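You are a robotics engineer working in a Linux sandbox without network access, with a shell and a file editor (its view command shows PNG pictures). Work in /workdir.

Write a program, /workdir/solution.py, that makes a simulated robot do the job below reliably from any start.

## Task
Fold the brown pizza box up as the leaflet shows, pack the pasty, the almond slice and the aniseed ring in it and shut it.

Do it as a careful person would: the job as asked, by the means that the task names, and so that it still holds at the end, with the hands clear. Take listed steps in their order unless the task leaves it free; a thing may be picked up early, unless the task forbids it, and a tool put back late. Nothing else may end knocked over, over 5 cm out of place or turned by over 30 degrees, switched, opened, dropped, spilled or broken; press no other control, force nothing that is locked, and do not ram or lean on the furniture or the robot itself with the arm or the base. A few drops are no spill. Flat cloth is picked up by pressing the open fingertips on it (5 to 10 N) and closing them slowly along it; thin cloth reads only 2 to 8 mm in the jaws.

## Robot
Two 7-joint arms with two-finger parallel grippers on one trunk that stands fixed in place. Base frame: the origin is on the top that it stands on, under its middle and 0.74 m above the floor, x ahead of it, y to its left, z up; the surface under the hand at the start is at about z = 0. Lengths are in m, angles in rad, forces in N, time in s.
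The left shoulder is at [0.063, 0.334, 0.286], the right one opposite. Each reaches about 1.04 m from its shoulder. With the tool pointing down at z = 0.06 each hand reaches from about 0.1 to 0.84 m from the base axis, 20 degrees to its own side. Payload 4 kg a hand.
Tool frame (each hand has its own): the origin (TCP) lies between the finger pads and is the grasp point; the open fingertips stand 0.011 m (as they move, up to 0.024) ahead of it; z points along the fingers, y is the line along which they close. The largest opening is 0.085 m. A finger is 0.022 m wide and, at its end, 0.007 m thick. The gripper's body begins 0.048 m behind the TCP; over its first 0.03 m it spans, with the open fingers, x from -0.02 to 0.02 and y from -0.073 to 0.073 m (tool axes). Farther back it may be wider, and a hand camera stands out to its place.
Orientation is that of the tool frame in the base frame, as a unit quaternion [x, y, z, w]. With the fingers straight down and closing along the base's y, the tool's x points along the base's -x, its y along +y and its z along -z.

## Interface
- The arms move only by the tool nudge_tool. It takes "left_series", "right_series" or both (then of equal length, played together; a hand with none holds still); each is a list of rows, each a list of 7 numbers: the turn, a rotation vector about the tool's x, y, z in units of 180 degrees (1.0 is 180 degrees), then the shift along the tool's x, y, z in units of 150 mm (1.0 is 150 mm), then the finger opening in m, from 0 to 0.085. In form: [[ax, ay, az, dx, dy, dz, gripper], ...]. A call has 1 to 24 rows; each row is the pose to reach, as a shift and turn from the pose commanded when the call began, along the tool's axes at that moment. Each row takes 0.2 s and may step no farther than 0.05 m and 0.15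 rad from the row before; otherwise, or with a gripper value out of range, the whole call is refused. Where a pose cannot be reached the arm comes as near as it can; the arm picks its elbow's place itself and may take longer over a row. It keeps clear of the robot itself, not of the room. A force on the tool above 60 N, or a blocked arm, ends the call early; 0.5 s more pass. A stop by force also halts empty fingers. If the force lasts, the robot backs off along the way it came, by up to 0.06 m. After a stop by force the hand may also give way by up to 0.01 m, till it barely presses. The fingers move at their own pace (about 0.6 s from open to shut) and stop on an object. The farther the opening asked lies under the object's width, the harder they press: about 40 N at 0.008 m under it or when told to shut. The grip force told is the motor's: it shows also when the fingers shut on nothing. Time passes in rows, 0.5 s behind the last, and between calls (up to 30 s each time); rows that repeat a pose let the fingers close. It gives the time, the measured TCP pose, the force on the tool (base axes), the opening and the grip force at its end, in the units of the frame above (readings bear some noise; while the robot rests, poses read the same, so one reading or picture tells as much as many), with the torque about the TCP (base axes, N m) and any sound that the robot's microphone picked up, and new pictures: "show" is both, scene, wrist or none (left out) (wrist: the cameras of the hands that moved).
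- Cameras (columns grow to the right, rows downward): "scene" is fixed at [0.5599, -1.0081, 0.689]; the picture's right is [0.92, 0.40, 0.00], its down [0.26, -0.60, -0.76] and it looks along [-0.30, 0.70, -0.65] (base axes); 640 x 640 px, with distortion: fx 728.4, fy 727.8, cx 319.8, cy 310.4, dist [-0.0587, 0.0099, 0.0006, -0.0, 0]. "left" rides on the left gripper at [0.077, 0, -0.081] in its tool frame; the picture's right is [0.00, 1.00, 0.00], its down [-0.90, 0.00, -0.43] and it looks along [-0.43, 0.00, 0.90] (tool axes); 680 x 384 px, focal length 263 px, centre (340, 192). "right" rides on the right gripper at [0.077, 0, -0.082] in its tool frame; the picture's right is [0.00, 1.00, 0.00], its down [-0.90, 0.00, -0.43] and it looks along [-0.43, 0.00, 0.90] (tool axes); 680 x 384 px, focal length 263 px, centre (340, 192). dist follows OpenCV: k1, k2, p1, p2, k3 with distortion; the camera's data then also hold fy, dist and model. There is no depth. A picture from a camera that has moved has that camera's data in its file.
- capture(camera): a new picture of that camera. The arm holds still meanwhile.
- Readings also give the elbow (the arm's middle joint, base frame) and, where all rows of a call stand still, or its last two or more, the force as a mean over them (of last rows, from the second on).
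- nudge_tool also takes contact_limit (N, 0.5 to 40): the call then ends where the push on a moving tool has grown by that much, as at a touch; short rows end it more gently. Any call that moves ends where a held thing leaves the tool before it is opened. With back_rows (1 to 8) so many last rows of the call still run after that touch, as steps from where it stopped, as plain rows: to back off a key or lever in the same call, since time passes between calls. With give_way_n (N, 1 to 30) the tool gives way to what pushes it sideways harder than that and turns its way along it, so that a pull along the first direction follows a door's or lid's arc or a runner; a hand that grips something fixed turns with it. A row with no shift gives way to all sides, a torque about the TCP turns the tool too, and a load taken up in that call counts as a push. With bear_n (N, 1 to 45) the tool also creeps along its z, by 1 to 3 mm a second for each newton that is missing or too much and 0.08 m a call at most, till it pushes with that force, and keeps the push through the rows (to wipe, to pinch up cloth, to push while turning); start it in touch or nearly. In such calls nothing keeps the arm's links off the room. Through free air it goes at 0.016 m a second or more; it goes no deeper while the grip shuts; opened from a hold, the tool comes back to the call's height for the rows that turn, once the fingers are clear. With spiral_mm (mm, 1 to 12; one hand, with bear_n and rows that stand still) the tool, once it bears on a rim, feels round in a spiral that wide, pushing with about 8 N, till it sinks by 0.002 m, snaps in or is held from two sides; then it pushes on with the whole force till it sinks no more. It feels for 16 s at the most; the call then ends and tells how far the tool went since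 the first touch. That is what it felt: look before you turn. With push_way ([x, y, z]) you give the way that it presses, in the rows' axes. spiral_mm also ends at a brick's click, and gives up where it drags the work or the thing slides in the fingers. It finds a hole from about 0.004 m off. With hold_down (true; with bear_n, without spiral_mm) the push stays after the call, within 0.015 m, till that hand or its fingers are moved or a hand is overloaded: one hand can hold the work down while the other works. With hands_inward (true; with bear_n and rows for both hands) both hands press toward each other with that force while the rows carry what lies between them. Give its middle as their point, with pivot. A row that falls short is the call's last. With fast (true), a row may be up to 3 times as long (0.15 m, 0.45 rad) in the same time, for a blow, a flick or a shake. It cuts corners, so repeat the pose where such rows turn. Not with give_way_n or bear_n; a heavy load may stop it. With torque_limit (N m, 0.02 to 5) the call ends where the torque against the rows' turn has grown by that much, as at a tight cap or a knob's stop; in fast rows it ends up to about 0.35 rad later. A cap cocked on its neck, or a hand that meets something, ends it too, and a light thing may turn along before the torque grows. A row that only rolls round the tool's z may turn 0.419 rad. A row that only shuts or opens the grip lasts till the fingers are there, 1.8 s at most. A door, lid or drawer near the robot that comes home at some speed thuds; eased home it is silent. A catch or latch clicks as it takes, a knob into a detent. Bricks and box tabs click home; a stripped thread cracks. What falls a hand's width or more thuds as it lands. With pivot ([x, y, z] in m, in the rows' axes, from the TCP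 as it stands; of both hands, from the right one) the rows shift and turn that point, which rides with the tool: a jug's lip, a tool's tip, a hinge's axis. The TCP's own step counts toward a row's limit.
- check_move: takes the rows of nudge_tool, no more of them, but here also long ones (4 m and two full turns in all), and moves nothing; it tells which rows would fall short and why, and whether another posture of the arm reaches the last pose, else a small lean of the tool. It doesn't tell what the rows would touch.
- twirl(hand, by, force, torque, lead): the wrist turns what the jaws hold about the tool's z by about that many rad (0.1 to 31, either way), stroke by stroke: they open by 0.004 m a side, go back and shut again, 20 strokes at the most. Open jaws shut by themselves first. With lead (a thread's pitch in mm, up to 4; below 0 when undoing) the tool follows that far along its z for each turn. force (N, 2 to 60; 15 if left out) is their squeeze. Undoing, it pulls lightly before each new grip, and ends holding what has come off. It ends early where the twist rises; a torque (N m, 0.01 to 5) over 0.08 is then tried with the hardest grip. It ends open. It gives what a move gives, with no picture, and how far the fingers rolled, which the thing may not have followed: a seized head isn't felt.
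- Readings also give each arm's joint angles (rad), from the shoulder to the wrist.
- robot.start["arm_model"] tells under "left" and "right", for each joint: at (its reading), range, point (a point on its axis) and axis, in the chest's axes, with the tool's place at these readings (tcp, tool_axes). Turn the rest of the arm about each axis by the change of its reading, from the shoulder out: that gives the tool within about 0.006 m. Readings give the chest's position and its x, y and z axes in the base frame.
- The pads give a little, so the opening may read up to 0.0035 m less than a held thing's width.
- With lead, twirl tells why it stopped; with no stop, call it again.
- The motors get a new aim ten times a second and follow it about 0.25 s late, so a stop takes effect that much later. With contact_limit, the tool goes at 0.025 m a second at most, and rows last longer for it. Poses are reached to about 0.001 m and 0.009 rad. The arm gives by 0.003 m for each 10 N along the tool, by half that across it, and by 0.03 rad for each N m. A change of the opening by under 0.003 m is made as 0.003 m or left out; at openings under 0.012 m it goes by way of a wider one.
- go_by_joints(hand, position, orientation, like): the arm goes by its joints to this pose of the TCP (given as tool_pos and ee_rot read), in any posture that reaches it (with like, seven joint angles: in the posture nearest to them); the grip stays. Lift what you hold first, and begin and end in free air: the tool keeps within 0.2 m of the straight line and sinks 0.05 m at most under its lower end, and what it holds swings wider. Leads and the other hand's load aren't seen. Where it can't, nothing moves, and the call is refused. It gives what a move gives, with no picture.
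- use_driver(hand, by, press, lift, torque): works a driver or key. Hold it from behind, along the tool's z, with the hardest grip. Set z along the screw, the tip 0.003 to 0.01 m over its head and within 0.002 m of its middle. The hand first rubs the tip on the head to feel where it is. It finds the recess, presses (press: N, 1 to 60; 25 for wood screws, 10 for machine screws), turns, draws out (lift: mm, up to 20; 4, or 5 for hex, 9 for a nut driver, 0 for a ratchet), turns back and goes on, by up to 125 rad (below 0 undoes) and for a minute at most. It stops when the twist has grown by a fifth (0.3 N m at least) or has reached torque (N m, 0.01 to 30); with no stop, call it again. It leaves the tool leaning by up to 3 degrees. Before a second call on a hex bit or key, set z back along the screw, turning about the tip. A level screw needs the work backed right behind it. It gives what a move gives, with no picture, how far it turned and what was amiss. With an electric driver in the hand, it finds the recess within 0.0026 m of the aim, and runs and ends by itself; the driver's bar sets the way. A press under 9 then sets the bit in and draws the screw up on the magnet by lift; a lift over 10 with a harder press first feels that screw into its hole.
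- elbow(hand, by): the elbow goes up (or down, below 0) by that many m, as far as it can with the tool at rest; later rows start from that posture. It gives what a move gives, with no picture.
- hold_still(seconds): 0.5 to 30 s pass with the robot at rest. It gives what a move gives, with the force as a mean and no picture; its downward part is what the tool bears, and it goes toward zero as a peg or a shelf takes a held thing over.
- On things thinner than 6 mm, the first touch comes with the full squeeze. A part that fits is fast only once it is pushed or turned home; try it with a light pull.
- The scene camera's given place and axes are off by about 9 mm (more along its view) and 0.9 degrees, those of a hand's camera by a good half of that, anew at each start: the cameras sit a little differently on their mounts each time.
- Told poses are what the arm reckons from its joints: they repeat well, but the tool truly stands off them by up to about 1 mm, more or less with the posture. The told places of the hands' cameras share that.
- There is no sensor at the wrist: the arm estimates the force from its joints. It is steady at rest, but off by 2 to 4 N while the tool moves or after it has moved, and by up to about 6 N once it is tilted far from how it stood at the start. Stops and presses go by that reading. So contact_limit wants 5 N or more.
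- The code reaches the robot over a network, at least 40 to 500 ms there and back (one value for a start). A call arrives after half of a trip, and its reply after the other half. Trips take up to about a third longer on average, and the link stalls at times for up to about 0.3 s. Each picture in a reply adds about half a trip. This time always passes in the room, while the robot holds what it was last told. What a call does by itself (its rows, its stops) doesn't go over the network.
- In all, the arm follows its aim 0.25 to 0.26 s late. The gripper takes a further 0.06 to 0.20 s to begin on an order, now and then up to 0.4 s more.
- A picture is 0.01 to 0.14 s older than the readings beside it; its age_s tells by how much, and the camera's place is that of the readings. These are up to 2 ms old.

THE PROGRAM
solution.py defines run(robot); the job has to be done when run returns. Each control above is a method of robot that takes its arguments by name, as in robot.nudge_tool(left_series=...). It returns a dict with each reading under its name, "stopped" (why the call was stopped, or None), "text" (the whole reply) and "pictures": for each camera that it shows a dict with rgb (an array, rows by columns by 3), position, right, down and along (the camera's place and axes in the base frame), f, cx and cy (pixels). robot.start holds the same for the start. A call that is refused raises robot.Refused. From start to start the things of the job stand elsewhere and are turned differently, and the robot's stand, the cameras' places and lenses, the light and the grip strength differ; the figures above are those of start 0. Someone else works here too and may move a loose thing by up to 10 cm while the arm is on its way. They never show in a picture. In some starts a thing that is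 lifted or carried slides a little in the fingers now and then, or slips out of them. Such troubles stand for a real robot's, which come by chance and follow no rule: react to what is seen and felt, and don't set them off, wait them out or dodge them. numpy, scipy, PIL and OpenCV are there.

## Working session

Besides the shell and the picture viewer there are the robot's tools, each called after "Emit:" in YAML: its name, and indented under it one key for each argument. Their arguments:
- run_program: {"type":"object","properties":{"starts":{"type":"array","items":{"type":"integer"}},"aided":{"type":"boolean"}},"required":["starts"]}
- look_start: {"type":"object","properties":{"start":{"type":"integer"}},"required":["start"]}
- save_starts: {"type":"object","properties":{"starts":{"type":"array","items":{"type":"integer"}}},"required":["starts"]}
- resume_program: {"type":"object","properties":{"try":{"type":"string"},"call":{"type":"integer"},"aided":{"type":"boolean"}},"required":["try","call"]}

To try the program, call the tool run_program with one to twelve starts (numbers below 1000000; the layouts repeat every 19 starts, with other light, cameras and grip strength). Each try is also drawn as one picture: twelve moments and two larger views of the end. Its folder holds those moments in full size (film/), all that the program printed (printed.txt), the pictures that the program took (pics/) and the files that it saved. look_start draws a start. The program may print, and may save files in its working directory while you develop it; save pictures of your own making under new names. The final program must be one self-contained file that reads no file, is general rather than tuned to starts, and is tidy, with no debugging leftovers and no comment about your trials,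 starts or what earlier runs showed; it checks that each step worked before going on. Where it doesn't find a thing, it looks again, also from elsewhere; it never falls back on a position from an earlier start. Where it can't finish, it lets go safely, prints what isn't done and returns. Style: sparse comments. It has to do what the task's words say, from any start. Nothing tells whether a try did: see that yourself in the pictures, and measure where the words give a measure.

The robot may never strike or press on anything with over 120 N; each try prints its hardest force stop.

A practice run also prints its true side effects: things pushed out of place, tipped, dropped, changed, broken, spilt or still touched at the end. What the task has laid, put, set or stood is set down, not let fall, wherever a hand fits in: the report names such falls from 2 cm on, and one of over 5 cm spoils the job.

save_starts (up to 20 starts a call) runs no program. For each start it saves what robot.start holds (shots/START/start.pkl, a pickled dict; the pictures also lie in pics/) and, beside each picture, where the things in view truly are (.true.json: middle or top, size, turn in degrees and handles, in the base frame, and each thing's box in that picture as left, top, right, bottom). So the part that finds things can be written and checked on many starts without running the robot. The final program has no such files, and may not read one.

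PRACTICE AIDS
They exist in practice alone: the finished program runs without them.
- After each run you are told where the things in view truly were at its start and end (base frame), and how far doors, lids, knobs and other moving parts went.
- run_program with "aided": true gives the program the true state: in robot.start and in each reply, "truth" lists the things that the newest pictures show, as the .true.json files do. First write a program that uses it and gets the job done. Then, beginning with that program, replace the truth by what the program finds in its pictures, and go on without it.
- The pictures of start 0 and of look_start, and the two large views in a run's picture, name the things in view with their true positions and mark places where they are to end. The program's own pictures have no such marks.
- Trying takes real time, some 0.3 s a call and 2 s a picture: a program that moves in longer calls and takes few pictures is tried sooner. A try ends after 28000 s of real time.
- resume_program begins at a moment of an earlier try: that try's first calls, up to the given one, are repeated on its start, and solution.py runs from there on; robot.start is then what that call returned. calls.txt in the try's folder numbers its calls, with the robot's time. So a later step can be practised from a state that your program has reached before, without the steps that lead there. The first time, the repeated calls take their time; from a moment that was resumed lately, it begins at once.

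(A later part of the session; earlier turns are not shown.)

Emit:
run_program:
  starts: [1]
  aided: true

```text
start 1: the program ran to its end; ended at 26 s after 12 calls; force stops 0; side effects: none; picture: runs/003_start1/film.png
truly, at the start (base frame, m): brown pizza box middle [0.345, -0.419, 0.002], turned 17.0 degrees; pasty middle [0.609, -0.513, 0.023], turned 137.0 degrees; brown pizza box inside top [0.344, -0.417, 0.003], turned 17.0 degrees; almond slice middle [0.553, -0.574, 0.023], turned 137.0 degrees; aniseed ring middle [0.495, -0.637, 0.022], turned 137.0 degrees; brown pizza box inner wall middle [0.391, -0.567, 0.002], turned to 0.0 degrees (shut 90.0, open 0.0); baking board middle [0.553, -0.574, 0.006], turned 137.0 degrees; brown pizza box wall top middle [0.384, -0.546, 0.002], turned to 0.0 degrees (shut 90.0, open 0.0); brown pizza box right front ear middle [0.478, -0.494, 0.002], turned to 0.0 degrees (shut 90.0, open 0.0); brown pizza box front wall middle [0.377, -0.525, 0.002], turned to -0.0 degrees (shut 90.0, open 0.0); brown pizza box lid flap middle [0.251, -0.116, 0.002], turned to 0.0 degrees (shut 90.0, open 0.0); brown pizza box right lid wing middle [0.372, -0.181, 0.002], turned to 0.0 degrees (shut 90.0, open 0.0); brown pizza box leaflet middle [0.563, -0.186, 0.133], turned -50.0 degrees; brown pizza box left front ear middle [0.277, -0.557, 0.002], turned to 0.0 degrees (shut 90.0, open 0.0); brown pizza box right side middle [0.446, -0.387, 0.002], turned to 0.0 degrees (shut 90.0, open 0.0); brown pizza box lid middle [0.28, -0.212, 0.002], turned to 0.0 degrees (shut 90.0, open 0.0)
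truly, at the end (base frame, m): brown pizza box middle [0.345, -0.419, 0.002], turned 17.0 degrees; pasty middle [0.609, -0.513, 0.023], turned 137.0 degrees; brown pizza box inside top [0.344, -0.417, 0.003], turned 17.0 degrees; almond slice middle [0.553, -0.574, 0.023], turned 137.0 degrees; aniseed ring middle [0.495, -0.637, 0.022], turned 137.0 degrees; brown pizza box right lid wing middle [0.372, -0.181, 0.002], turned to 0.0 degrees (shut 90.0, open 0.0); brown pizza box lid middle [0.28, -0.212, 0.002], turned to 0.0 degrees (shut 90.0, open 0.0); brown pizza box lid flap middle [0.251, -0.116, 0.002], turned to 0.0 degrees (shut 90.0, open 0.0); brown pizza box back wall middle [0.312, -0.313, 0.002], turned to -0.0 degrees (shut 90.0, open 0.0); brown pizza box right back ear middle [0.413, -0.283, 0.002], turned to 0.0 degrees (shut 90.0, open 0.0); brown pizza box left lid wing middle [0.188, -0.238, 0.002], turned to 0.0 degrees (shut 90.0, open 0.0); brown pizza box leaflet middle [0.563, -0.186, 0.133], turned -50.0 degrees; brown pizza box left back ear middle [0.211, -0.345, 0.002], turned to 0.0 degrees (shut 90.0, open 0.0); brown pizza box right side middle [0.446, -0.387, 0.002], turned to 0.0 degrees (shut 90.0, open 0.0); brown pizza box left side middle [0.244, -0.45, 0.002], turned to 0.0 degrees (shut 90.0, open 0.0); brown pizza box front wall middle [0.377, -0.525, 0.002], turned to -0.0 degrees (shut 90.0, open 0.0)
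truly, parts that move: brown pizza box inner wall turns from 90 (shut) to 0 (open) degrees: 0 at the start, 0 to 0 on the way, 0 at the end; brown pizza box wall top turns from 90 (shut) to 0 (open) degrees: 0 at the start, 0 to 0 on the way, 0 at the end; brown pizza box right front ear turns from 90 (shut) to 0 (open) degrees: 0 at the start, 0 to 0 on the way, 0 at the end; brown pizza box front wall turns from 90 (shut) to 0 (open) degrees: -0 at the start, -0 to -0 on the way, -0 at the end; brown pizza box lid flap turns from 90 (shut) to 0 (open) degrees: 0 at the start, 0 to 0 on the way, 0 at the end; brown pizza box right lid wing turns from 90 (shut) to 0 (open) degrees: 0 at the start, 0 to 0 on the way, 0 at the end; brown pizza box left front ear turns from 90 (shut) to 0 (open) degrees: 0 at the start, 0 to 0 on the way, 0 at the end; brown pizza box right side turns from 90 (shut) to 0 (open) degrees: 0 at the start, 0 to 0 on the way, 0 at the end
centre': [0.553, -0.574, 0.023], 'size': [0.07, 0.038, 0.022], 'yaw': 137.0, 'tilt': 0, 'foot_top_z': [0.012, 0.034]}, {'name': 'aniseed ring', 'centre': [0.495, -0.637, 0.022], 'size': [0.054, 0.051, 0.02], 'yaw': 137.0, 'tilt': 0, 'foot_top_z': [0.012, 0.032]}, {'name': 'brown pizza box right lid wing', 'centre': [0.372, -0.181, 0.002], 'handles': [[0.377, -0.171, 0.002]], 'moves': 'turns', 'axis': [0.3, -0.96, 0.0], 'pivot': [0.359, -0.188, 0.002], 'now': 0.0, 'shut_open': [90.0, 0.0]}, {'name': 'brown pizza box lid', 'centre': [0.28, -0.212, 0.002], 'moves': 'turns', 'axis': [0.96, 0.3, 0.0], 'pivot': [0.306, -0.295, 0.002], 'now': 0.0, 'shut_open': [90.0, 0.0]}, {'name': 'brown pizza box lid flap', 'centre': [0.251, -0.116, 0.002], 'handles': [[0.248, -0.109, 0.002]], 'moves': 'turns', 'axis': [0.96, 0.3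, 0.0], 'pivot': [0.255, -0.13, 0.002], 'now': 0.0, 'shut_open': [90.0, 0.0]}, {'name': 'brown pizza box back wall', 'centre': [0.312, -0.313, 0.002], 'moves': 'turns', 'axis': [0.96, 0.3, 0.0], 'pivot': [0.317, -0.331, 0.002], 'now': -0.0, 'shut_open': [90.0, 0.0]}, {'name': 'brown pizza box right back ear', 'centre': [0.413, -0.283, 0.002], 'handles': [[0.404, -0.269, 0.002]], 'moves': 'turns', 'axis': [0.96, 0.3, 0.0], 'pivot': [0.42, -0.303, 0.002], 'now': 0.0, 'shut_open': [90.0, 0.0]}, {'name': 'brown pizza box left lid wing', 'centre': [0.188, -0.238, 0.002], 'handles': [[0.178, -0.233, 0.002]], 'moves': 'turns', 'axis': [-0.3, 0.96, 0.0], 'pivot': [0.202, -0.236, 0.002], 'now': 0.0, 'shut_open': [90.0, 0.0]}, {'name': 'brown pizza box leaflet', 'centre': [0.563, -0.186, 0.133], 'size': [0.42, 0.193, 0.265], 'yaw': -50.0, 'tilt': 0, 'foot_top_z': [0.0, 0.265]}, {'name': 'brown pizza box left back ear', 'centre': [0.211, -0.345, 0.002], 'handles': [[0.214, -0.328, 0.002]], 'moves': 'turns', 'axis': [0.96, 0.3, 0.0], 'pivot': [0.217, -0.366, 0.002], 'now': 0.0, 'shut_open': [90.0, 0.0]}, {'name': 'brown pizza box right side', 'centre': [0.446, -0.387, 0.002], 'moves': 'turns', 'axis': [0.3, -0.96, 0.0], 'pivot': [0.427, -0.393, 0.002], 'now': 0.0, 'shut_open': [90.0, 0.0]}, {'name': 'brown pizza box left side', 'centre': [0.244, -0.45, 0.002], 'moves': 'turns', 'axis': [-0.3, 0.96, 0.0], 'pivot': [0.262, -0.444, 0.002], 'now': 0.0, 'shut_open': [90.0, 0.0]}, {'name': 'brown pizza box front wall', 'centre': [0.377, -0.525, 0.002], 'moves': 'turns', 'axis': [-0.96, -0.3, 0.0], 'pivot': [0.372, -0.506, 0.002], 'now': -0.0, 'shut_open': [90.0, 0.0]}]
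```

```bash
cd /workdir; ls -R runs/003_start1; cat runs/003_start1/calls.txt; python3 -c "
import cv2,glob,numpy as np
fs=sorted(glob.glob('runs/003_start1/pics/*right.png'));print(fs)
ims=[cv2.imread(f) for f in fs][-10:]
a=[cv2.resize(i[::-1,::-1],None,fx=1.5,fy=1.5,interpolation=cv2.INTER_CUBIC) for i in ims]
cv2.imwrite('pics/a.png',np.vstack([np.hstack(a[1:3]),np.hstack([a[4],a[3]])]))
a=[cv2.resize(i,None,fx=1.5,fy=1.5,interpolation=cv2.INTER_CUBIC) for i in ims]
cv2.imwrite('pics/b.png',np.vstack([np.hstack(a[5:7]),np.hstack(a[8:10])]))
"
```

```text
runs/003_start1:
calls.txt
film
film.png
pics
printed.txt
solution.py

runs/003_start1/film:
00_0s.png
01_6s.png
02_6s.png
03_13s.png
04_17s.png
05_19s.png
06_19s.png
07_21s.png
08_23s.png
09_25s.png
10_25s.png
11_26s.png

runs/003_start1/pics:
000_left.json
000_left.png
000_right.json
000_right.png
000_scene.json
000_scene.png
003_right.json
003_right.png
005_right.json
005_right.png
006_right.json
006_right.png
007_right.json
007_right.png
008_right.json
008_right.png
010_right.json
010_right.png
010_scene.json
010_scene.png
011_right.json
011_right.png
011_scene.json
011_scene.png
012_right.json
012_right.png
012_scene.json
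012_scene.png
013_right.json
013_right.png
013_scene.json
013_scene.png
014_right.json
014_right.png
014_scene.json
014_scene.png
1 2.2 s nudge_tool
2 4.1 s nudge_tool
3 6.2 s nudge_tool
4 8.0 s nudge_tool
5 9.9 s nudge_tool
6 11.1 s nudge_tool
7 13.0 s nudge_tool
8 17.1 s nudge_tool
9 19.5 s nudge_tool
10 21.2 s nudge_tool
11 22.9 s nudge_tool
12 25.5 s nudge_tool
['runs/003_start1/pics/000_right.png', 'runs/003_start1/pics/003_right.png', 'runs/003_start1/pics/005_right.png', 'runs/003_start1/pics/006_right.png', 'runs/003_start1/pics/007_right.png', 'runs/003_start1/pics/008_right.png', 'runs/003_start1/pics/010_right.png', 'runs/003_start1/pics/011_right.png', 'runs/003_start1/pics/012_right.png', 'runs/003_start1/pics/013_right.png', 'runs/003_start1/pics/014_right.png']
```

View /workdir/pics/a.png

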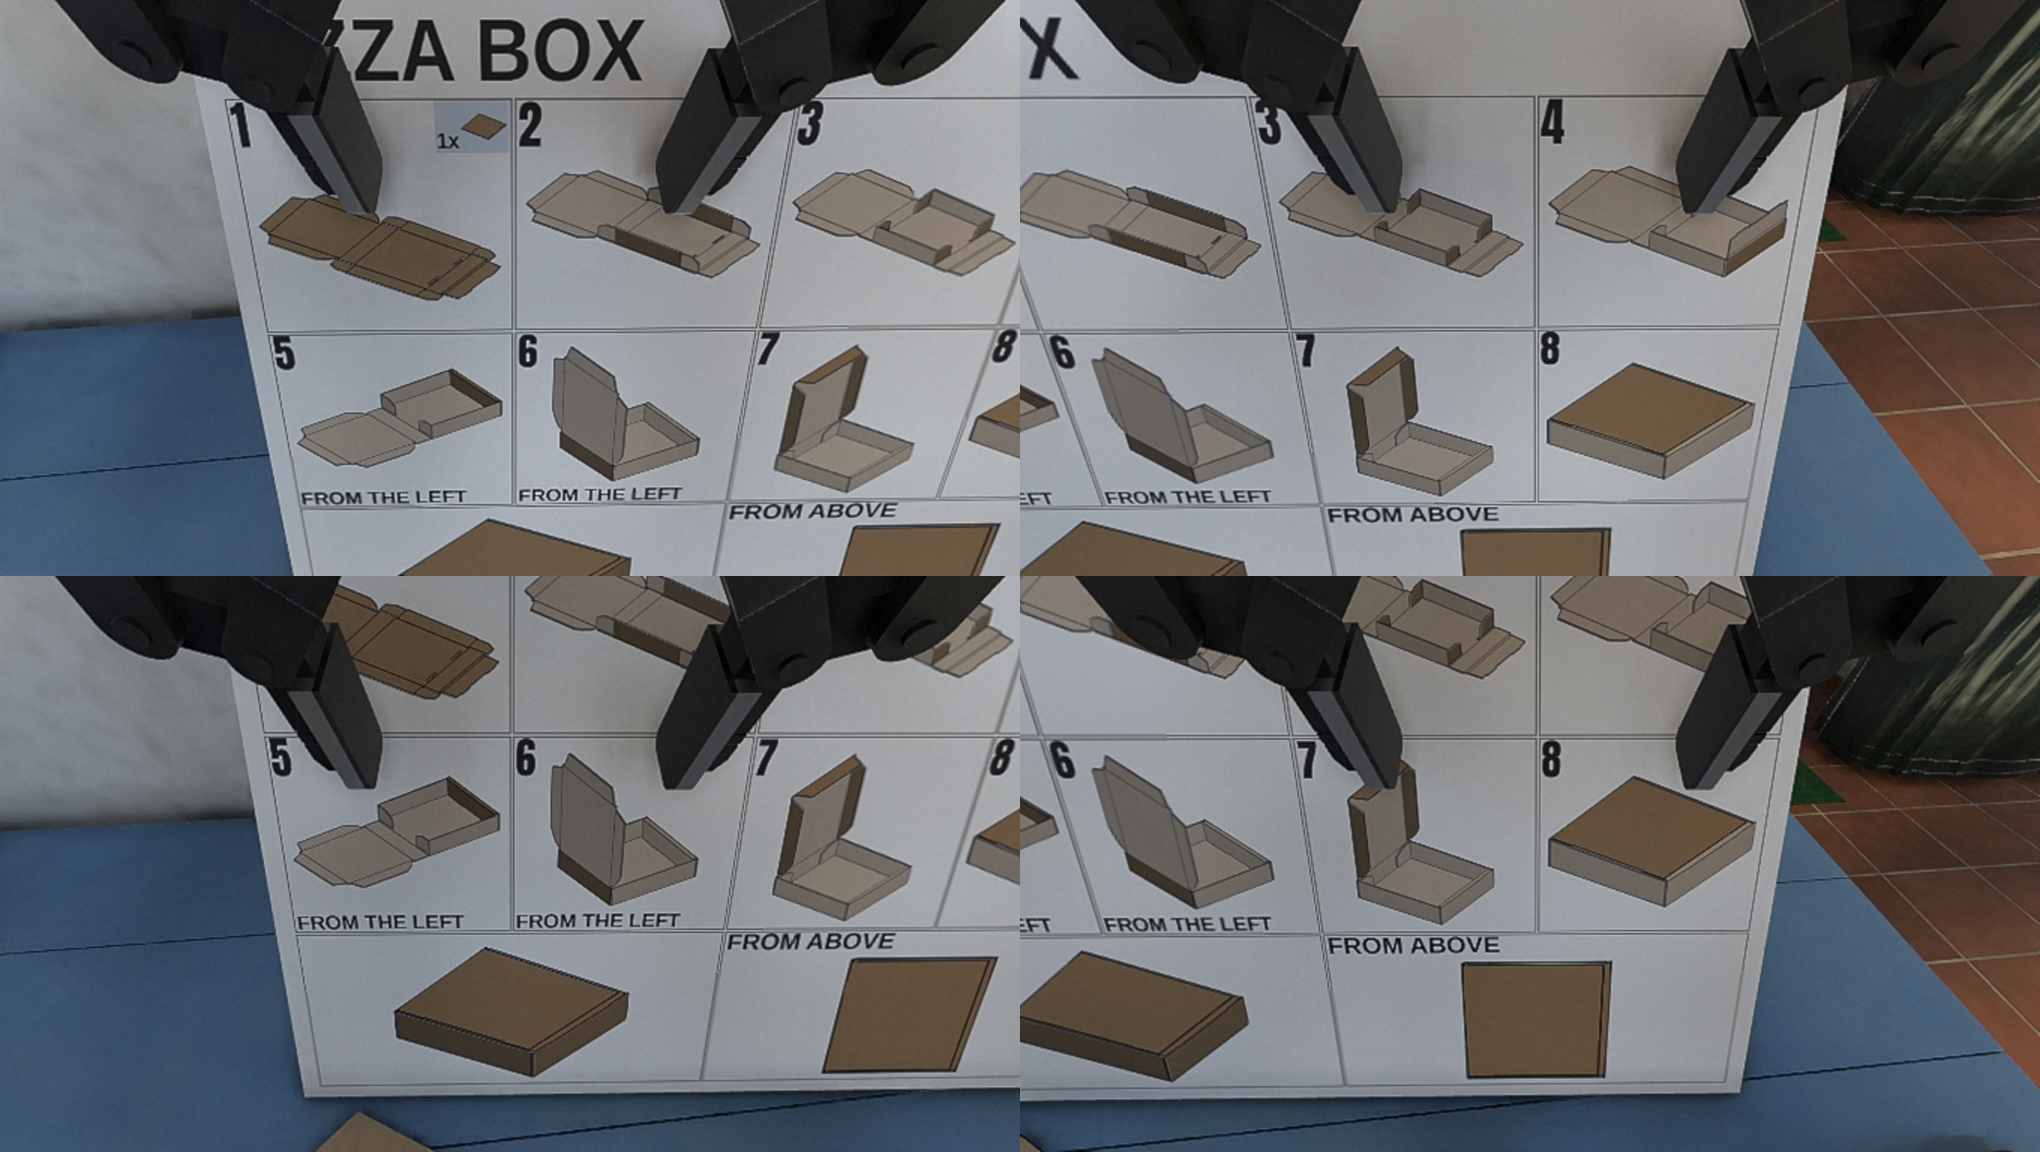

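View /workdir/pics/b.png

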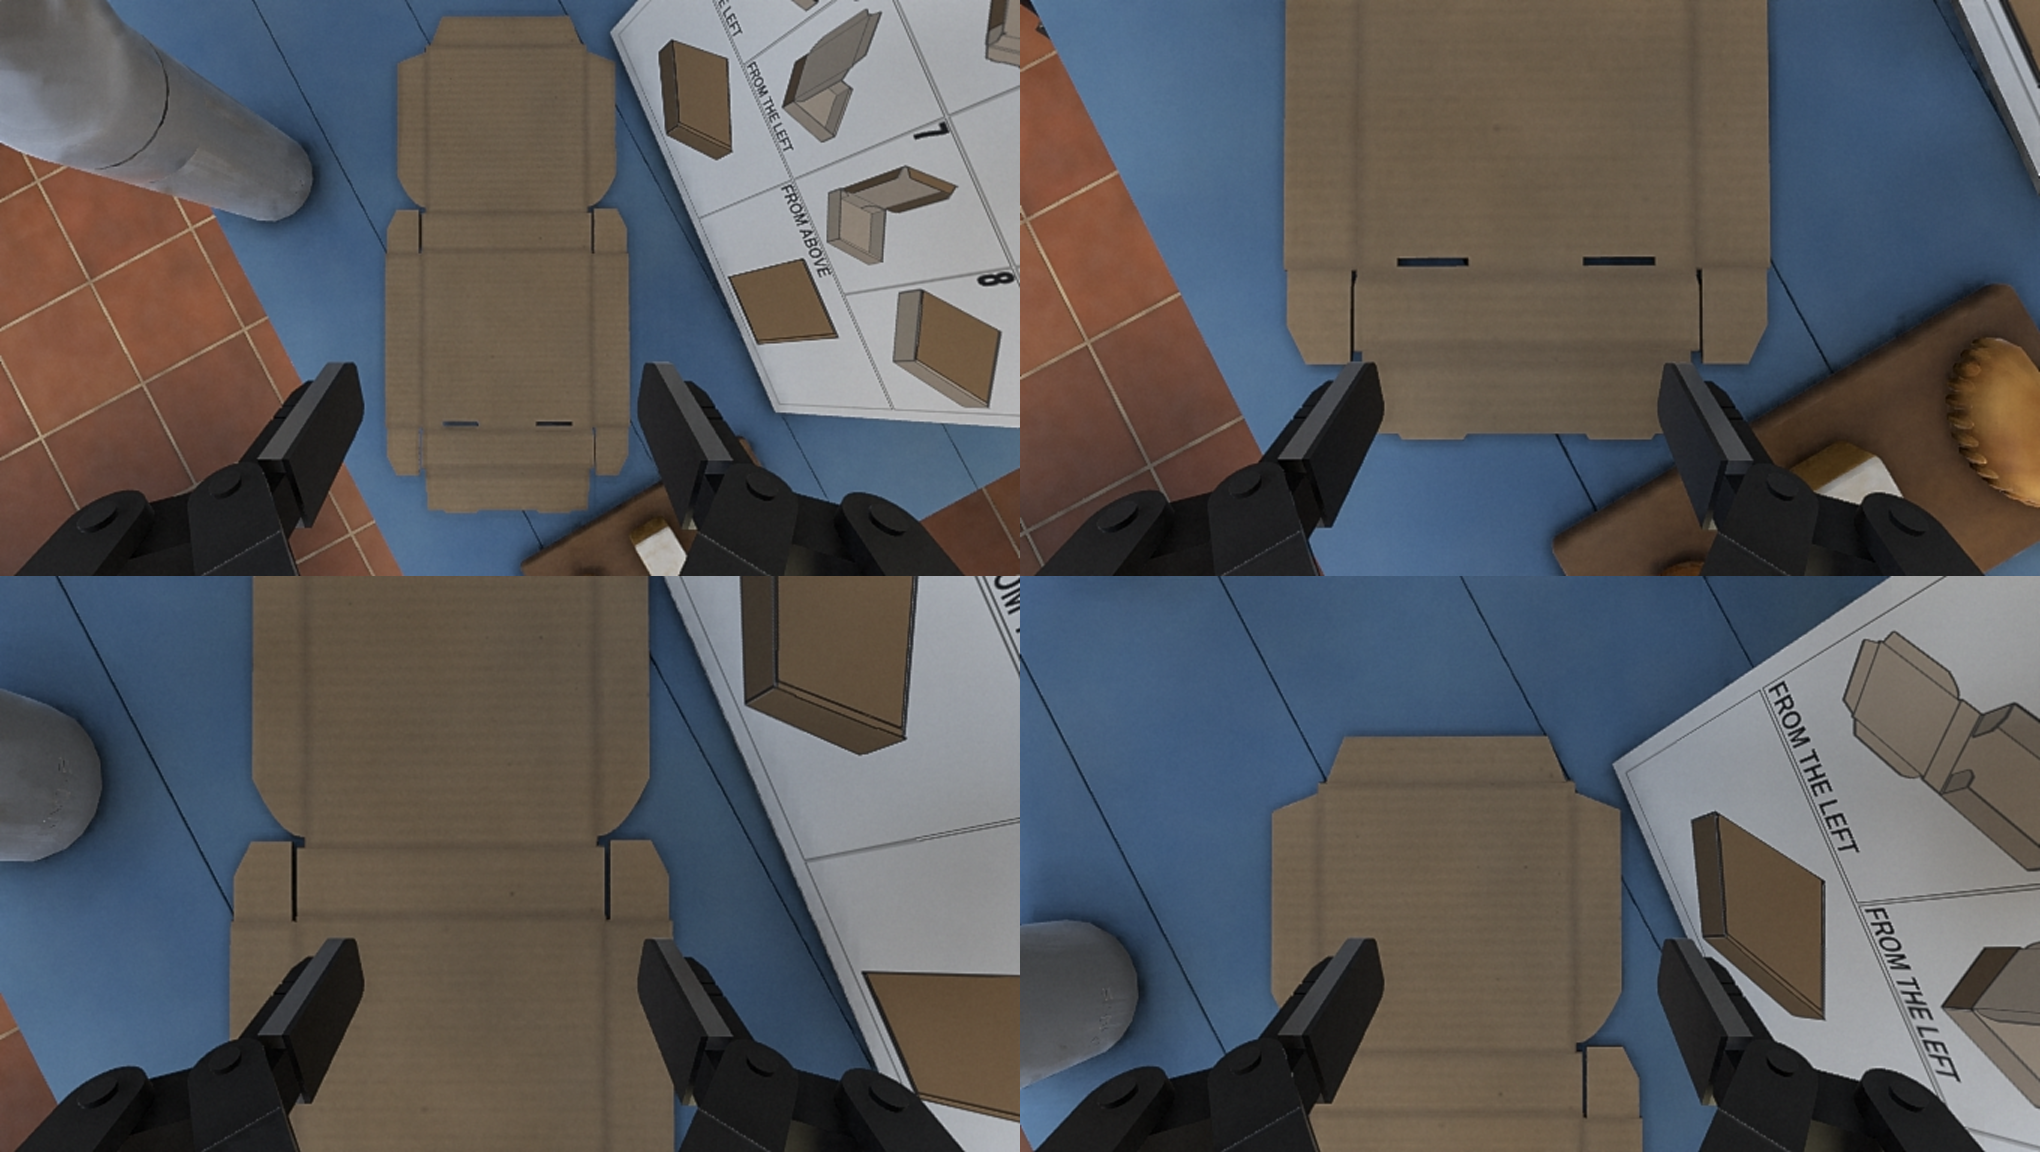

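View /workdir/runs/003_start1/film.png

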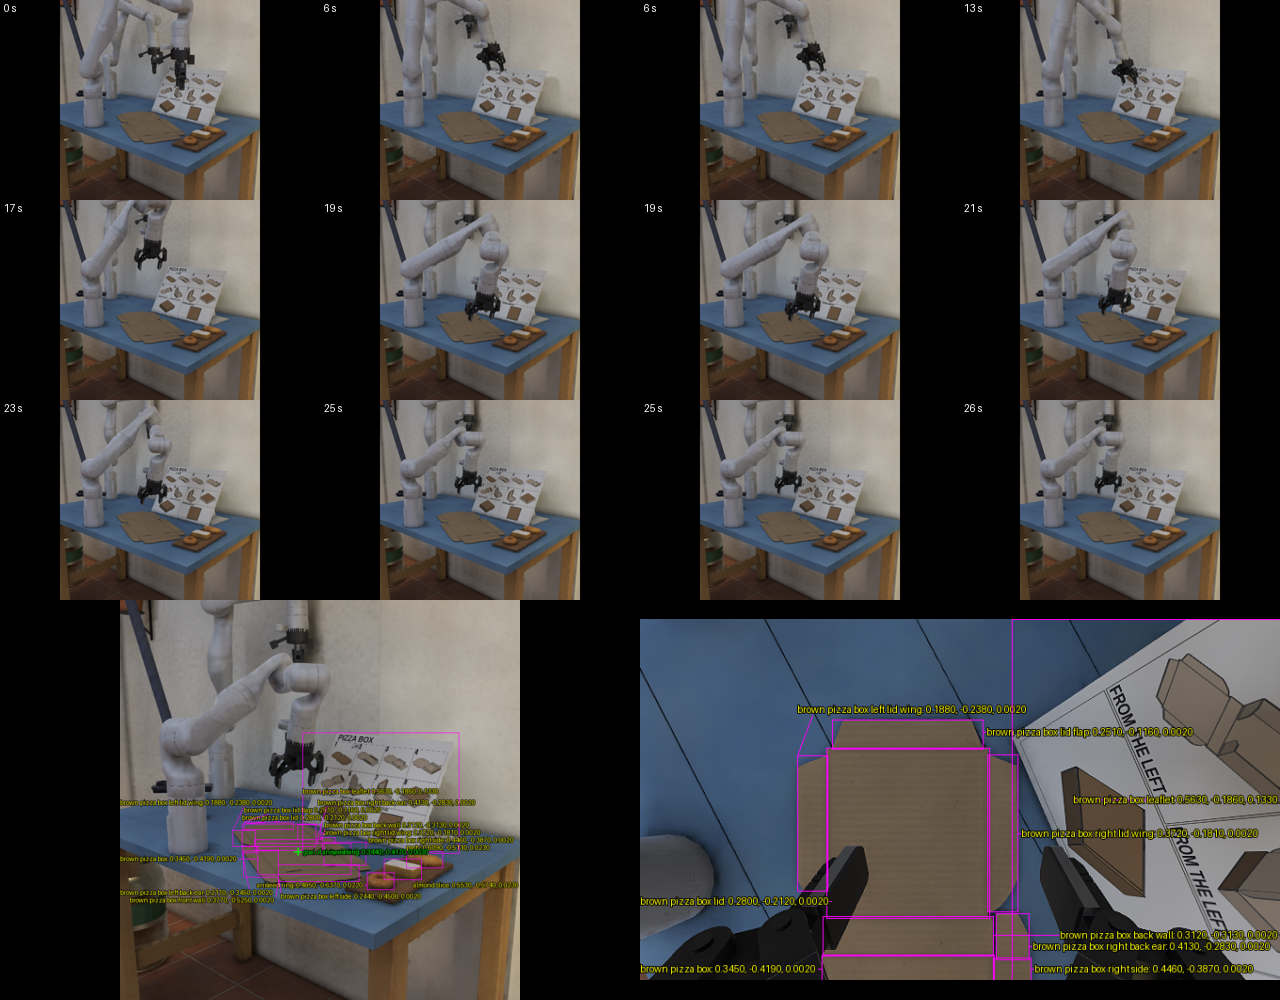

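```bash
cd /workdir; which gcc g++ cc clang; python3 -m pip list 2>/dev/null | head -30; cat > dev/vis.py <<'EOF'
import numpy as np, cv2, json, pickle
def proj(c,P):
    d=np.asarray(P,float)-np.array(c['position']); z=d@np.array(c['along'])
    x=d@np.array(c['right'])/z; y=d@np.array(c['down'])/z
    if c.get('dist') is not None:
        k1,k2,p1,p2,k3=c['dist']; r=x*x+y*y; s=1+k1*r+k2*r*r+k3*r**3
        x,y=x*s+2*p1*x*y+p2*(r+2*x*x),y*s+p1*(r+2*y*y)+2*p2*x*y
    uv=np.stack([c['f']*x+c['cx'],c.get('fy',c['f'])*y+c['cy']],-1)
    uv[z<0.01]=-1e4
    return uv
def ortho(c,img,o,yaw,ur,vr,res,z):
    u=np.arange(ur[0],ur[1],res); v=np.arange(vr[1],vr[0],-res); U,V=np.meshgrid(u,v)
    P=np.stack([o[0]+U*np.cos(yaw)-V*np.sin(yaw),o[1]+U*np.sin(yaw)+V*np.cos(yaw),U*0+z],-1)
    uv=proj(c,P).astype(np.float32)-0.5
    return cv2.remap(img,uv[...,0],uv[...,1],cv2.INTER_CUBIC)
def load(f):
    return json.load(open(f[:-4]+'.json')),cv2.imread(f)
def truth(s):
    th={}
    for c in ['scene','left','right']:
        for t in json.load(open(f'/workdir/shots/{s}/pics/000_{c}.true.json'))['things']: th[t['name'].replace('brown pizza box ','')]=t
    return th
EOF
python3 - <<'EOF'
import sys; sys.path.insert(0,'dev')
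from vis import *
import collections
acc=collections.defaultdict(list); ims=[]
for s in range(19):
    th=truth(s); B=th['brown pizza box']; c=np.array(B['centre']); 
    d=np.array(th['right side']['pivot'])-np.array(th['left side']['pivot']) if 'left side' in th and 'right side' in th else None
    a=np.radians(B['yaw']) if d is None else np.arctan2(d[1],d[0])
    R=np.array([[np.cos(a),np.sin(a)],[-np.sin(a),np.cos(a)]])
    for n,t in th.items():
        if 'pivot' in t: acc[n].append([*(R@(np.array(t['pivot'])-c)[:2]),*(R@(np.array(t['centre'])-c)[:2])])
    cam,img=load(f'shots/{s}/pics/000_scene.png')
    o=ortho(cam,img,(0,0),0,(-0.35,1.0),(-0.95,0.65),0.0035,0)
    px=lambda p:(int((p[0]+0.35)/0.0035),int((0.65-p[1])/0.0035))
    for p,r in [((0.06,0.33),0.046),((0.06,-0.33),0.046),((0,0),0.01)]: cv2.circle(o,px(p),int(r/0.0035),(0,0,255),1)
    cv2.circle(o,px((0.06,0.33)),int(0.72/0.0035),(0,255,255),1)
    for n in ['leaflet','baking board','brown pizza box']:
        if n in th:
            t=th[n]; pts=cv2.boxPoints((tuple(t['centre'][:2]),tuple(t['size'][:2]),t['yaw']))
            cv2.polylines(o,[np.array([px(p) for p in pts])],True,(0,255,0),1)
    cv2.putText(o,str(s),(5,25),0,0.8,(0,0,255),2); ims.append(o)
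    print(s,cam.get('model'),cam.get('dist'),[ (json.load(open(f'shots/{s}/pics/000_{h}.json'))['f'],json.load(open(f'shots/{s}/pics/000_{h}.json')).get('dist')) for h in ('left','right')])
for n,v in acc.items(): print(n,len(v),np.round(np.mean(v,0)*1000,1))
ims.append(ims[0]*0)
cv2.imwrite('pics/a.png',np.vstack([np.hstack(ims[i:i+5]) for i in range(0,20,5)]))
EOF
```

```text
0 radial [-0.0587, 0.0099, 0.0006, -0.0, 0] [(262.6, None), (262.6, None)]
1 radial [-0.0587, 0.0099, 0.0006, -0.0, 0] [(262.6, None), (262.6, None)]
2 radial [-0.0587, 0.0099, 0.0006, -0.0, 0] [(262.6, None), (262.6, None)]
3 radial [-0.0587, 0.0099, 0.0006, -0.0, 0] [(262.6, None), (262.6, None)]
4 radial [-0.0587, 0.0099, 0.0006, -0.0, 0] [(262.6, None), (262.6, None)]
5 radial [-0.0587, 0.0099, 0.0006, -0.0, 0] [(262.6, None), (262.6, None)]
6 radial [-0.0587, 0.0099, 0.0006, -0.0, 0] [(262.6, None), (262.6, None)]
7 radial [-0.0587, 0.0099, 0.0006, -0.0, 0] [(262.6, None), (262.6, None)]
8 radial [-0.0587, 0.0099, 0.0006, -0.0, 0] [(262.6, None), (262.6, None)]
9 radial [-0.0587, 0.0099, 0.0006, -0.0, 0] [(262.6, None), (262.6, None)]
10 radial [-0.0587, 0.0099, 0.0006, -0.0, 0] [(262.6, None), (262.6, None)]
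11 radial [-0.0587, 0.0099, 0.0006, -0.0, 0] [(262.6, None), (262.6, None)]
12 radial [-0.0587, 0.0099, 0.0006, -0.0, 0] [(262.6, None), (262.6, None)]
13 radial [-0.0587, 0.0099, 0.0006, -0.0, 0] [(262.6, None), (262.6, None)]
14 radial [-0.0587, 0.0099, 0.0006, -0.0, 0] [(262.6, None), (262.6, None)]
15 radial [-0.0587, 0.0099, 0.0006, -0.0, 0] [(262.6, None), (262.6, None)]
16 radial [-0.0587, 0.0099, 0.0006, -0.0, 0] [(262.6, None), (262.6, None)]
17 radial [-0.0587, 0.0099, 0.0006, -0.0, 0] [(262.6, None), (262.6, None)]
18 radial [-0.0587, 0.0099, 0.0006, -0.0, 0] [(262.6, None), (262.6, None)]
inner wall 17 [  -0.3 -136.5   -0.2 -155.1]
wall top 17 [  -0.2 -129.7   -0.2 -133.2]
right front ear 18 [ 106.   -88.2  105.1 -111.8]
front wall 17 [-1.000e-01 -9.170e+01 -3.000e-01 -1.108e+02]
left front ear 15 [-106.3  -88.2 -105.6 -111.7]
right side 18 [ 8.640e+01 -1.000e-01  1.055e+02 -1.000e-01]
left side 12 [-8.670e+01 -1.000e-01 -1.059e+02 -4.000e-01]
lid flap 3 [  0.5 302.7   0.8 317.3]
right lid wing 11 [ 82.1 216.3  96.5 218.9]
lid 2 [ -0.3 129.8  -0.7 217. ]
right back ear 16 [106.3  88.  105.4 109.9]
left back ear 3 [-106.3   88.5 -105.3  110.2]
back wall 2 [-1.000e-01  9.140e+01 -2.000e-01  1.109e+02]which: no gcc in (/usr/local/sbin:/usr/local/bin:/usr/sbin:/usr/bin:/sbin:/bin)
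which: no g++ in (/usr/local/sbin:/usr/local/bin:/usr/sbin:/usr/bin:/sbin:/bin)
which: no cc in (/usr/local/sbin:/usr/local/bin:/usr/sbin:/usr/bin:/sbin:/bin)
which: no clang in (/usr/local/sbin:/usr/local/bin:/usr/sbin:/usr/bin:/sbin:/bin)
```

View /workdir/pics/a.png

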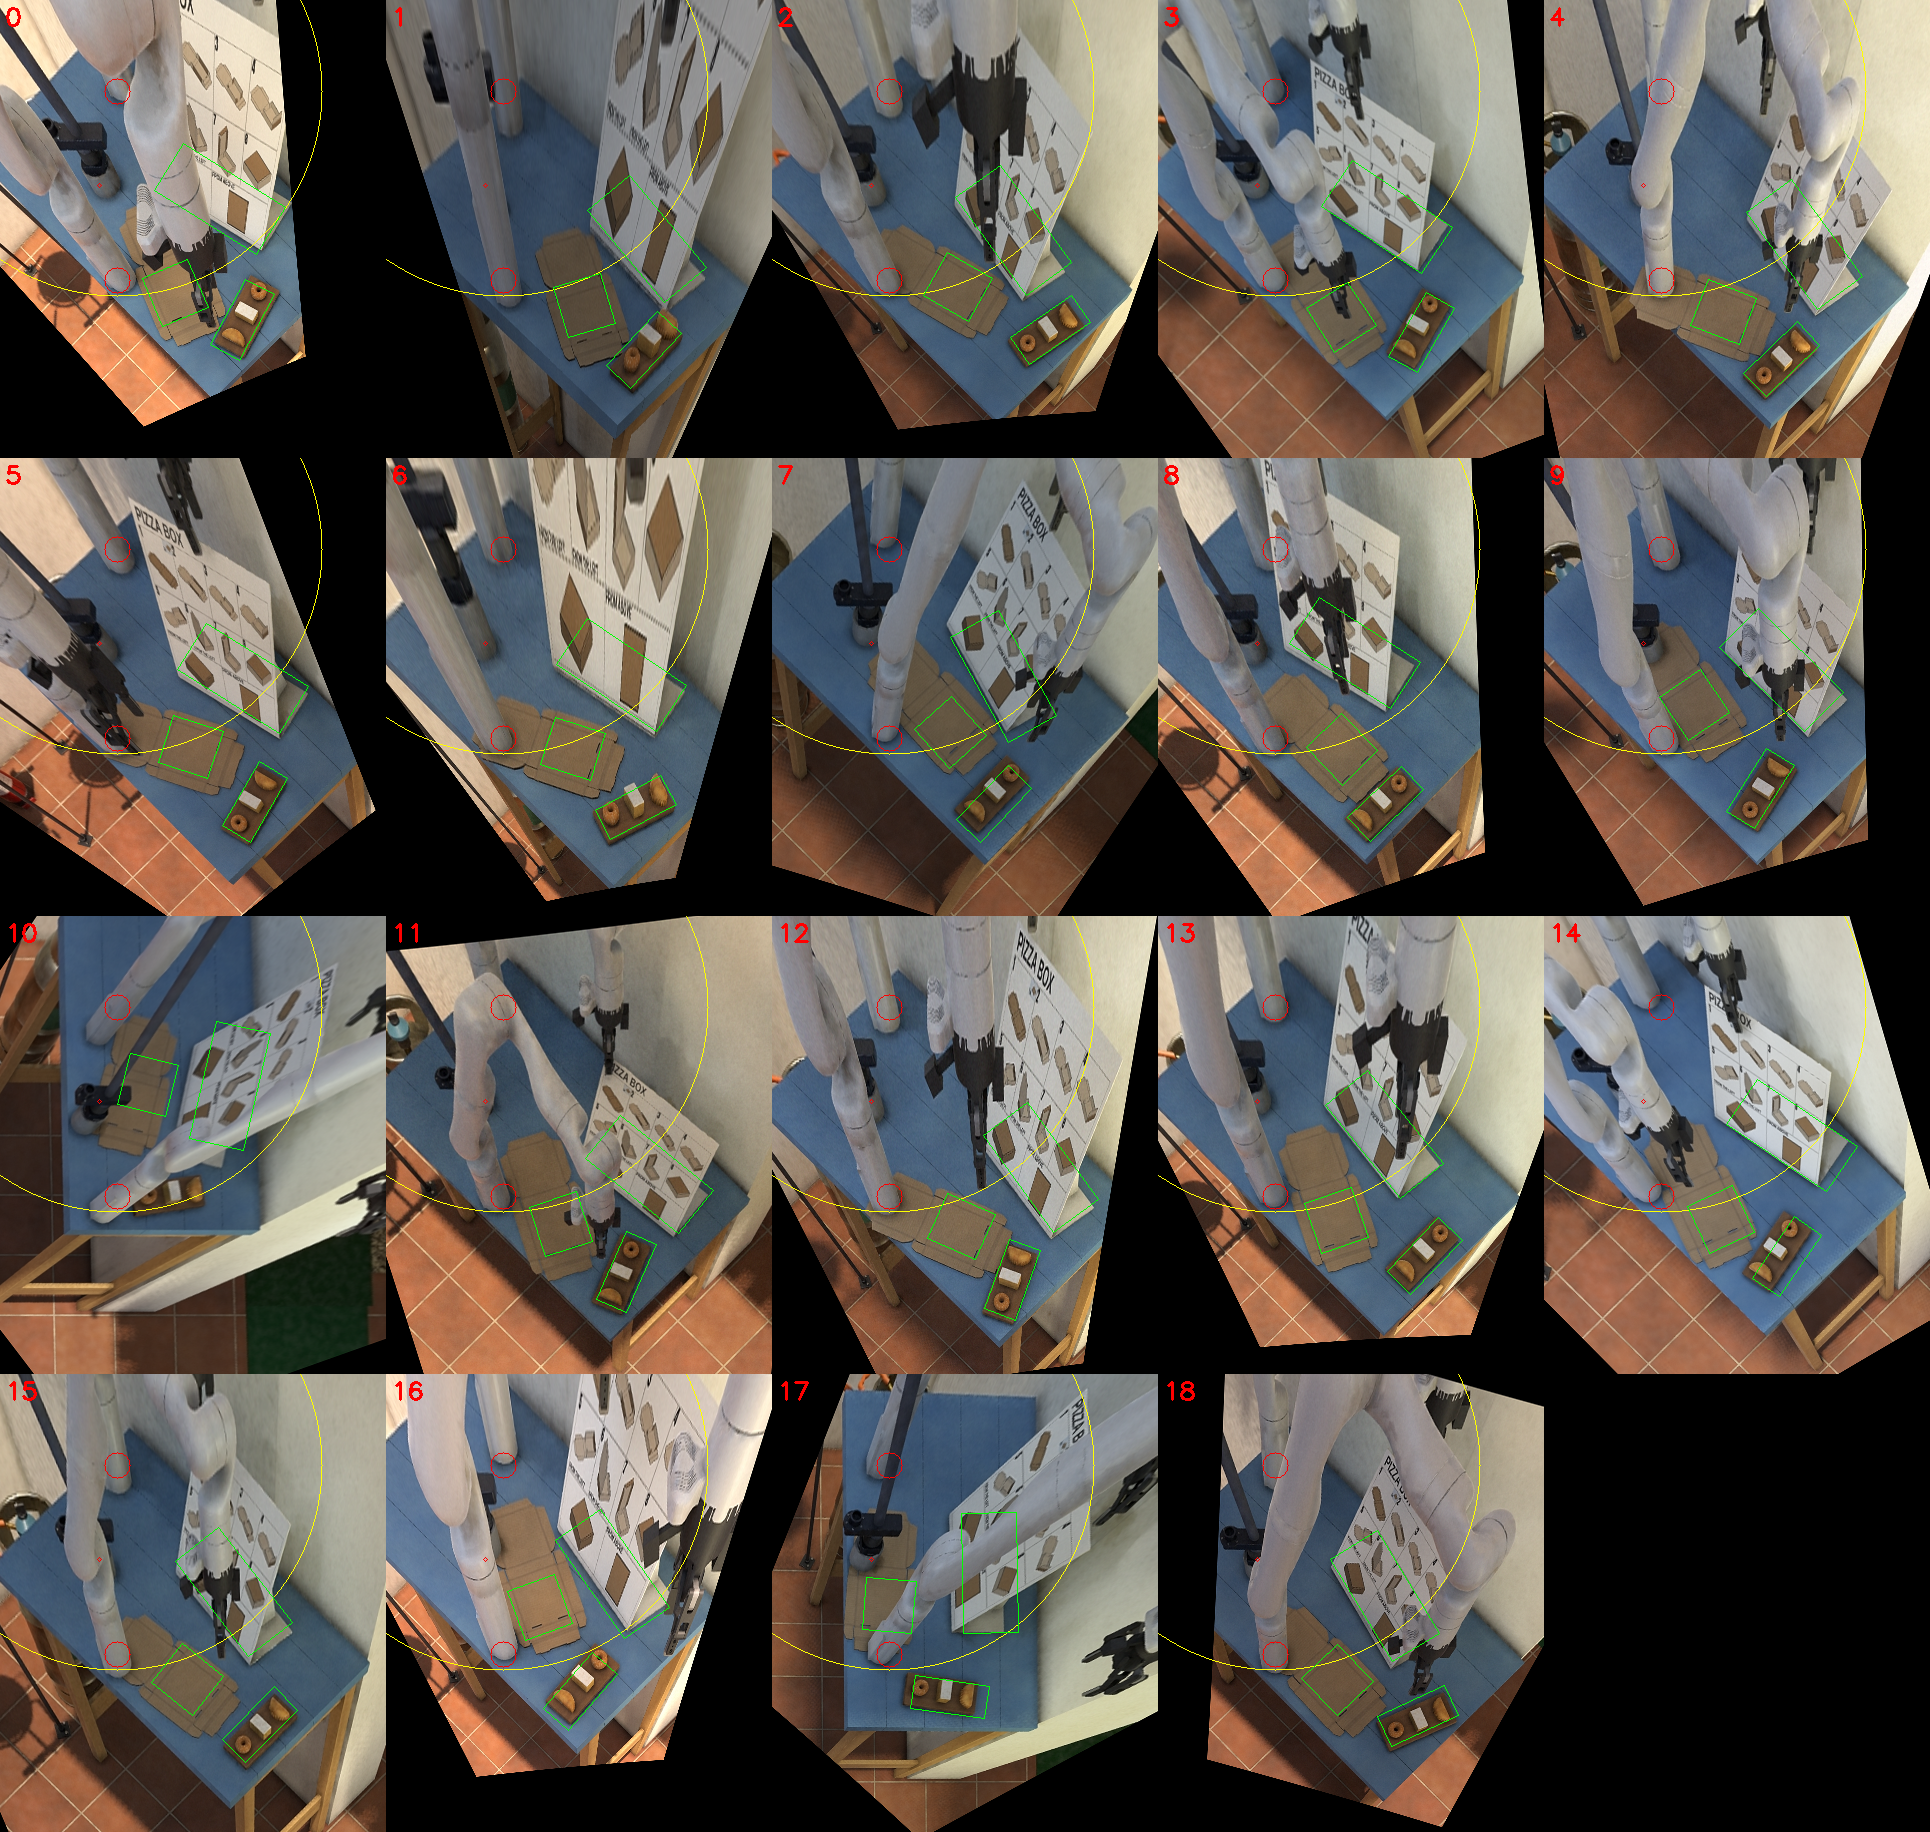

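```bash
cd /workdir
cat > dev/lib0.py <<'EOF'
import numpy as np, cv2, json, pickle, time
from scipy.spatial.transform import Rotation as Rot
np.set_printoptions(precision=1,suppress=True,linewidth=200)
Z=np.array([0,0,1.]); HANDS=('left','right'); rad=np.radians
def unit(v):
    v=np.asarray(v,float); return v/np.linalg.norm(v)
def frame(z,x):
    z=unit(z); x=np.asarray(x,float); x=unit(x-z*(x@z)); return np.column_stack([x,np.cross(z,x),z])
def rot(axis,deg): return Rot.from_rotvec(unit(axis)*rad(deg)).as_matrix()
def tiplen(g): return 0.011+np.sqrt(0.0575**2-(g/2-0.0055)**2)-0.044
SH={'inner wall':'iw','wall top':'wt','front wall':'fw','right front ear':'rfe','left front ear':'lfe','right back ear':'rbe','left back ear':'lbe','right side':'rs','left side':'ls','back wall':'bw','lid':'lid','lid flap':'flap','right lid wing':'rw','left lid wing':'lw'}
class Bot:
    def __init__(s,robot):
        s.r=robot; s.last=robot.start; s.p={}; s.R={}; s.g={}; s.T={}
        for h in HANDS: s.sync(h); s.g[h]=min(0.085,max(0,robot.start[h+'_finger_gap']))
        s.truth(); s.setbox()
    def sync(s,h):
        s.p[h]=np.array(s.last[h+'_tool_pos']); s.R[h]=Rot.from_quat(s.last[h+'_ee_rot']).as_matrix()
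    def truth(s,r=None):
        r=r or s.last
        s.now={t['name'].replace('brown pizza box ',''):t for t in r.get('truth',[])}; s.T.update(s.now)
    def setbox(s):
        B=s.T['brown pizza box']; s.o=np.array([*B['centre'][:2],0]); a=rad(B['yaw'])
        PV={'right side':(86.5,0),'left side':(-86.5,0),'front wall':(0,-91.5),'back wall':(0,91.5)}
        A=[(0,0)];Q=[B['centre'][:2]]
        for n,v in PV.items():
            if n in s.now: A.append(v); Q.append(s.now[n]['pivot'][:2])
        if len(A)>2:
            A=np.array(A)@[1e-3,1e-3j]; Q=np.array(Q)@[1,1j]
            a=np.angle(np.sum((Q-Q.mean())*np.conj(A-A.mean()))); o=Q.mean()-A.mean()*np.exp(1j*a); s.o=np.array([o.real,o.imag,0])
        s.B=rot(Z,np.degrees(a)); s.U,s.V=s.B[:,0],s.B[:,1]
    def W(s,u,v,z): return s.o+s.B@np.array([u,v,z])*1e-3
    def loc(s,p): return s.B.T@(np.array(p)-s.o)*1e3
    def say(s,tag,h=None,pic=None):
        if pic: s.truth(s.r.capture(camera=pic))
        t=' '.join(f"{SH[n]}={s.now[n]['now']:.0f}" for n in SH if n in s.now and abs(s.now[n]['now'])>0.4)
        B=s.now.get('brown pizza box')
        if B: t+=f" box{s.loc(B['centre'])} y{B['yaw']} t{B['tilt']}"
        for k in ([h] if isinstance(h,str) else h or []):
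            g=s.last[k+'_finger_gap']; R=Rot.from_quat(s.last[k+'_ee_rot']).as_matrix()
            t+=f" | {k[0]} tip{s.loc(s.last[k+'_tool_pos']+R[:,2]*tiplen(g))} F{s.B.T@s.last[k+'_ft_force']} g{g*1e3:.1f}"
        ex=[l for l in s.last['text'].split('\n') if not l.startswith(('t:','left_','right_','chest','left joints','right joints'))]
        print(f"{s.last['t']:.0f}s {tag}: {t}",*ex)
    def path(s,ways,step=0.04,turn=0.14,**kw):
        hs=list(ways); cur={h:(s.p[h],s.R[h],s.g[h]) for h in hs}; out={h:[] for h in hs}
        for k in range(len(ways[hs[0]])):
            n=1
            for h in hs:
                p,R,g=ways[h][k]; p0,R0,g0=cur[h]
                n=max(n,int(np.ceil(max(np.linalg.norm(p-p0)/step,Rot.from_matrix(R0.T@R).magnitude()/turn)-1e-6)))
            for h in hs:
                p,R,g=ways[h][k]; p0,R0,g0=cur[h]; rv=Rot.from_matrix(R0.T@R).as_rotvec()
                out[h]+=[(p0+(p-p0)*j/n,R0@Rot.from_rotvec(rv*j/n).as_matrix(),g) for j in range(1,n+1)]; cur[h]=(p,R,g)
        for i in range(0,len(out[hs[0]]),24):
            a={}
            for h in hs:
                p0,A=s.p[h],s.R[h]
                a[h+'_series']=[[float(v) for v in [*(Rot.from_matrix(A.T@Q).as_rotvec()/np.pi),*(A.T@(q-p0)/0.15),g]] for q,Q,g in out[h][i:i+24]]
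            s.last=s.r.nudge_tool(**a,**kw); s.truth()
            for h in hs: s.p[h],s.R[h],s.g[h]=out[h][i:i+24][-1]
            if s.last['stopped'] or 'bear_n' in kw:
                for h in hs: s.sync(h)
                break
        return s.last
    def go(s,h,p=None,R=None,g=None,**kw):
        p=s.p[h] if p is None else np.asarray(p,float); R=s.R[h] if R is None else R; g=s.g[h] if g is None else g
        return s.path({h:[(p,R,g)]},**kw)
    def pose(s,uvz,Rb,g=0.0,off=(0,0)):
        R=s.B@Rb; return (s.W(*uvz)-R@np.array([off[0]*1e-3,off[1]*1e-3,tiplen(g)]),R,g)
    def wait(s,t): s.last=s.r.hold_still(seconds=t); s.truth()
def down(camdeg): return frame(-Z,[np.cos(rad(camdeg)),np.sin(rad(camdeg)),0])
X=np.array([1.,0,0]); Y=np.array([0,1.,0])
EOF
cat > dev/e1.py <<'EOF'
def run(robot):
    b=Bot(robot); t0=time.time()
    RL=rot(X,-35)@down(90)
    b.go('left',b.p['left']+[-0.1,-0.05,0.08],g=0)
    b.path({'left':[b.pose((-20,75,200),RL),b.pose((-20,75,12),RL,off=(-11,0))]}); b.say('above','left')
    b.path({'left':[b.pose((-20,75,-3),RL,off=(-11,0))]},contact_limit=12,step=0.002); b.say('hold','left')
    RR=down(90)
    sg=np.sign(-RR[0,1]); off=(0,7*sg)
    P=lambda u,z,v=-30: b.pose((u,v,z),RR,0,off)
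    b.path({'right':[P(135,100),P(135,6)]},show='both'); b.say('above','right')
    for z in (3,2,1,0,-1,-2,1):
        b.path({'right':[P(135,z)]*3}); b.say(f'z{z}','right')
    for u in (127,126,125,124,123):
        b.path({'right':[P(u,0.8)]*3}); b.say(f'u{u}','right')
    for a in (5,10,15,20,30,40,50):
        b.path({'right':[P(86.5+36.5*np.cos(rad(a)),0.8+36.5*np.sin(rad(a)))]*2},step=0.002); b.say(f'a{a}','right')
    b.say('pic',pic='left')
    b.path({'right':[P(135,35)]},step=0.005); b.say('off','right')
    b.wait(5); b.say('wait','right')
    for u,z in ((100,12),(90,15),(85,20),(80,20),(72,20),(65,20),(60,12)):
        b.path({'right':[P(135,35),P(135,2),P(112,2),P(u+8,z),P(u,z)]},step=0.006); b.say(f'push{u},{z}','right')
        b.path({'right':[P(u+20,z+5),P(135,35)]},step=0.01); b.say('off','right')
        b.wait(5); b.say('wait')
    b.wait(30); b.say('wait',pic='left')
    print(time.time()-t0)
EOF
cat dev/lib0.py dev/e1.py > solution.py
```

```text
(no output)
```

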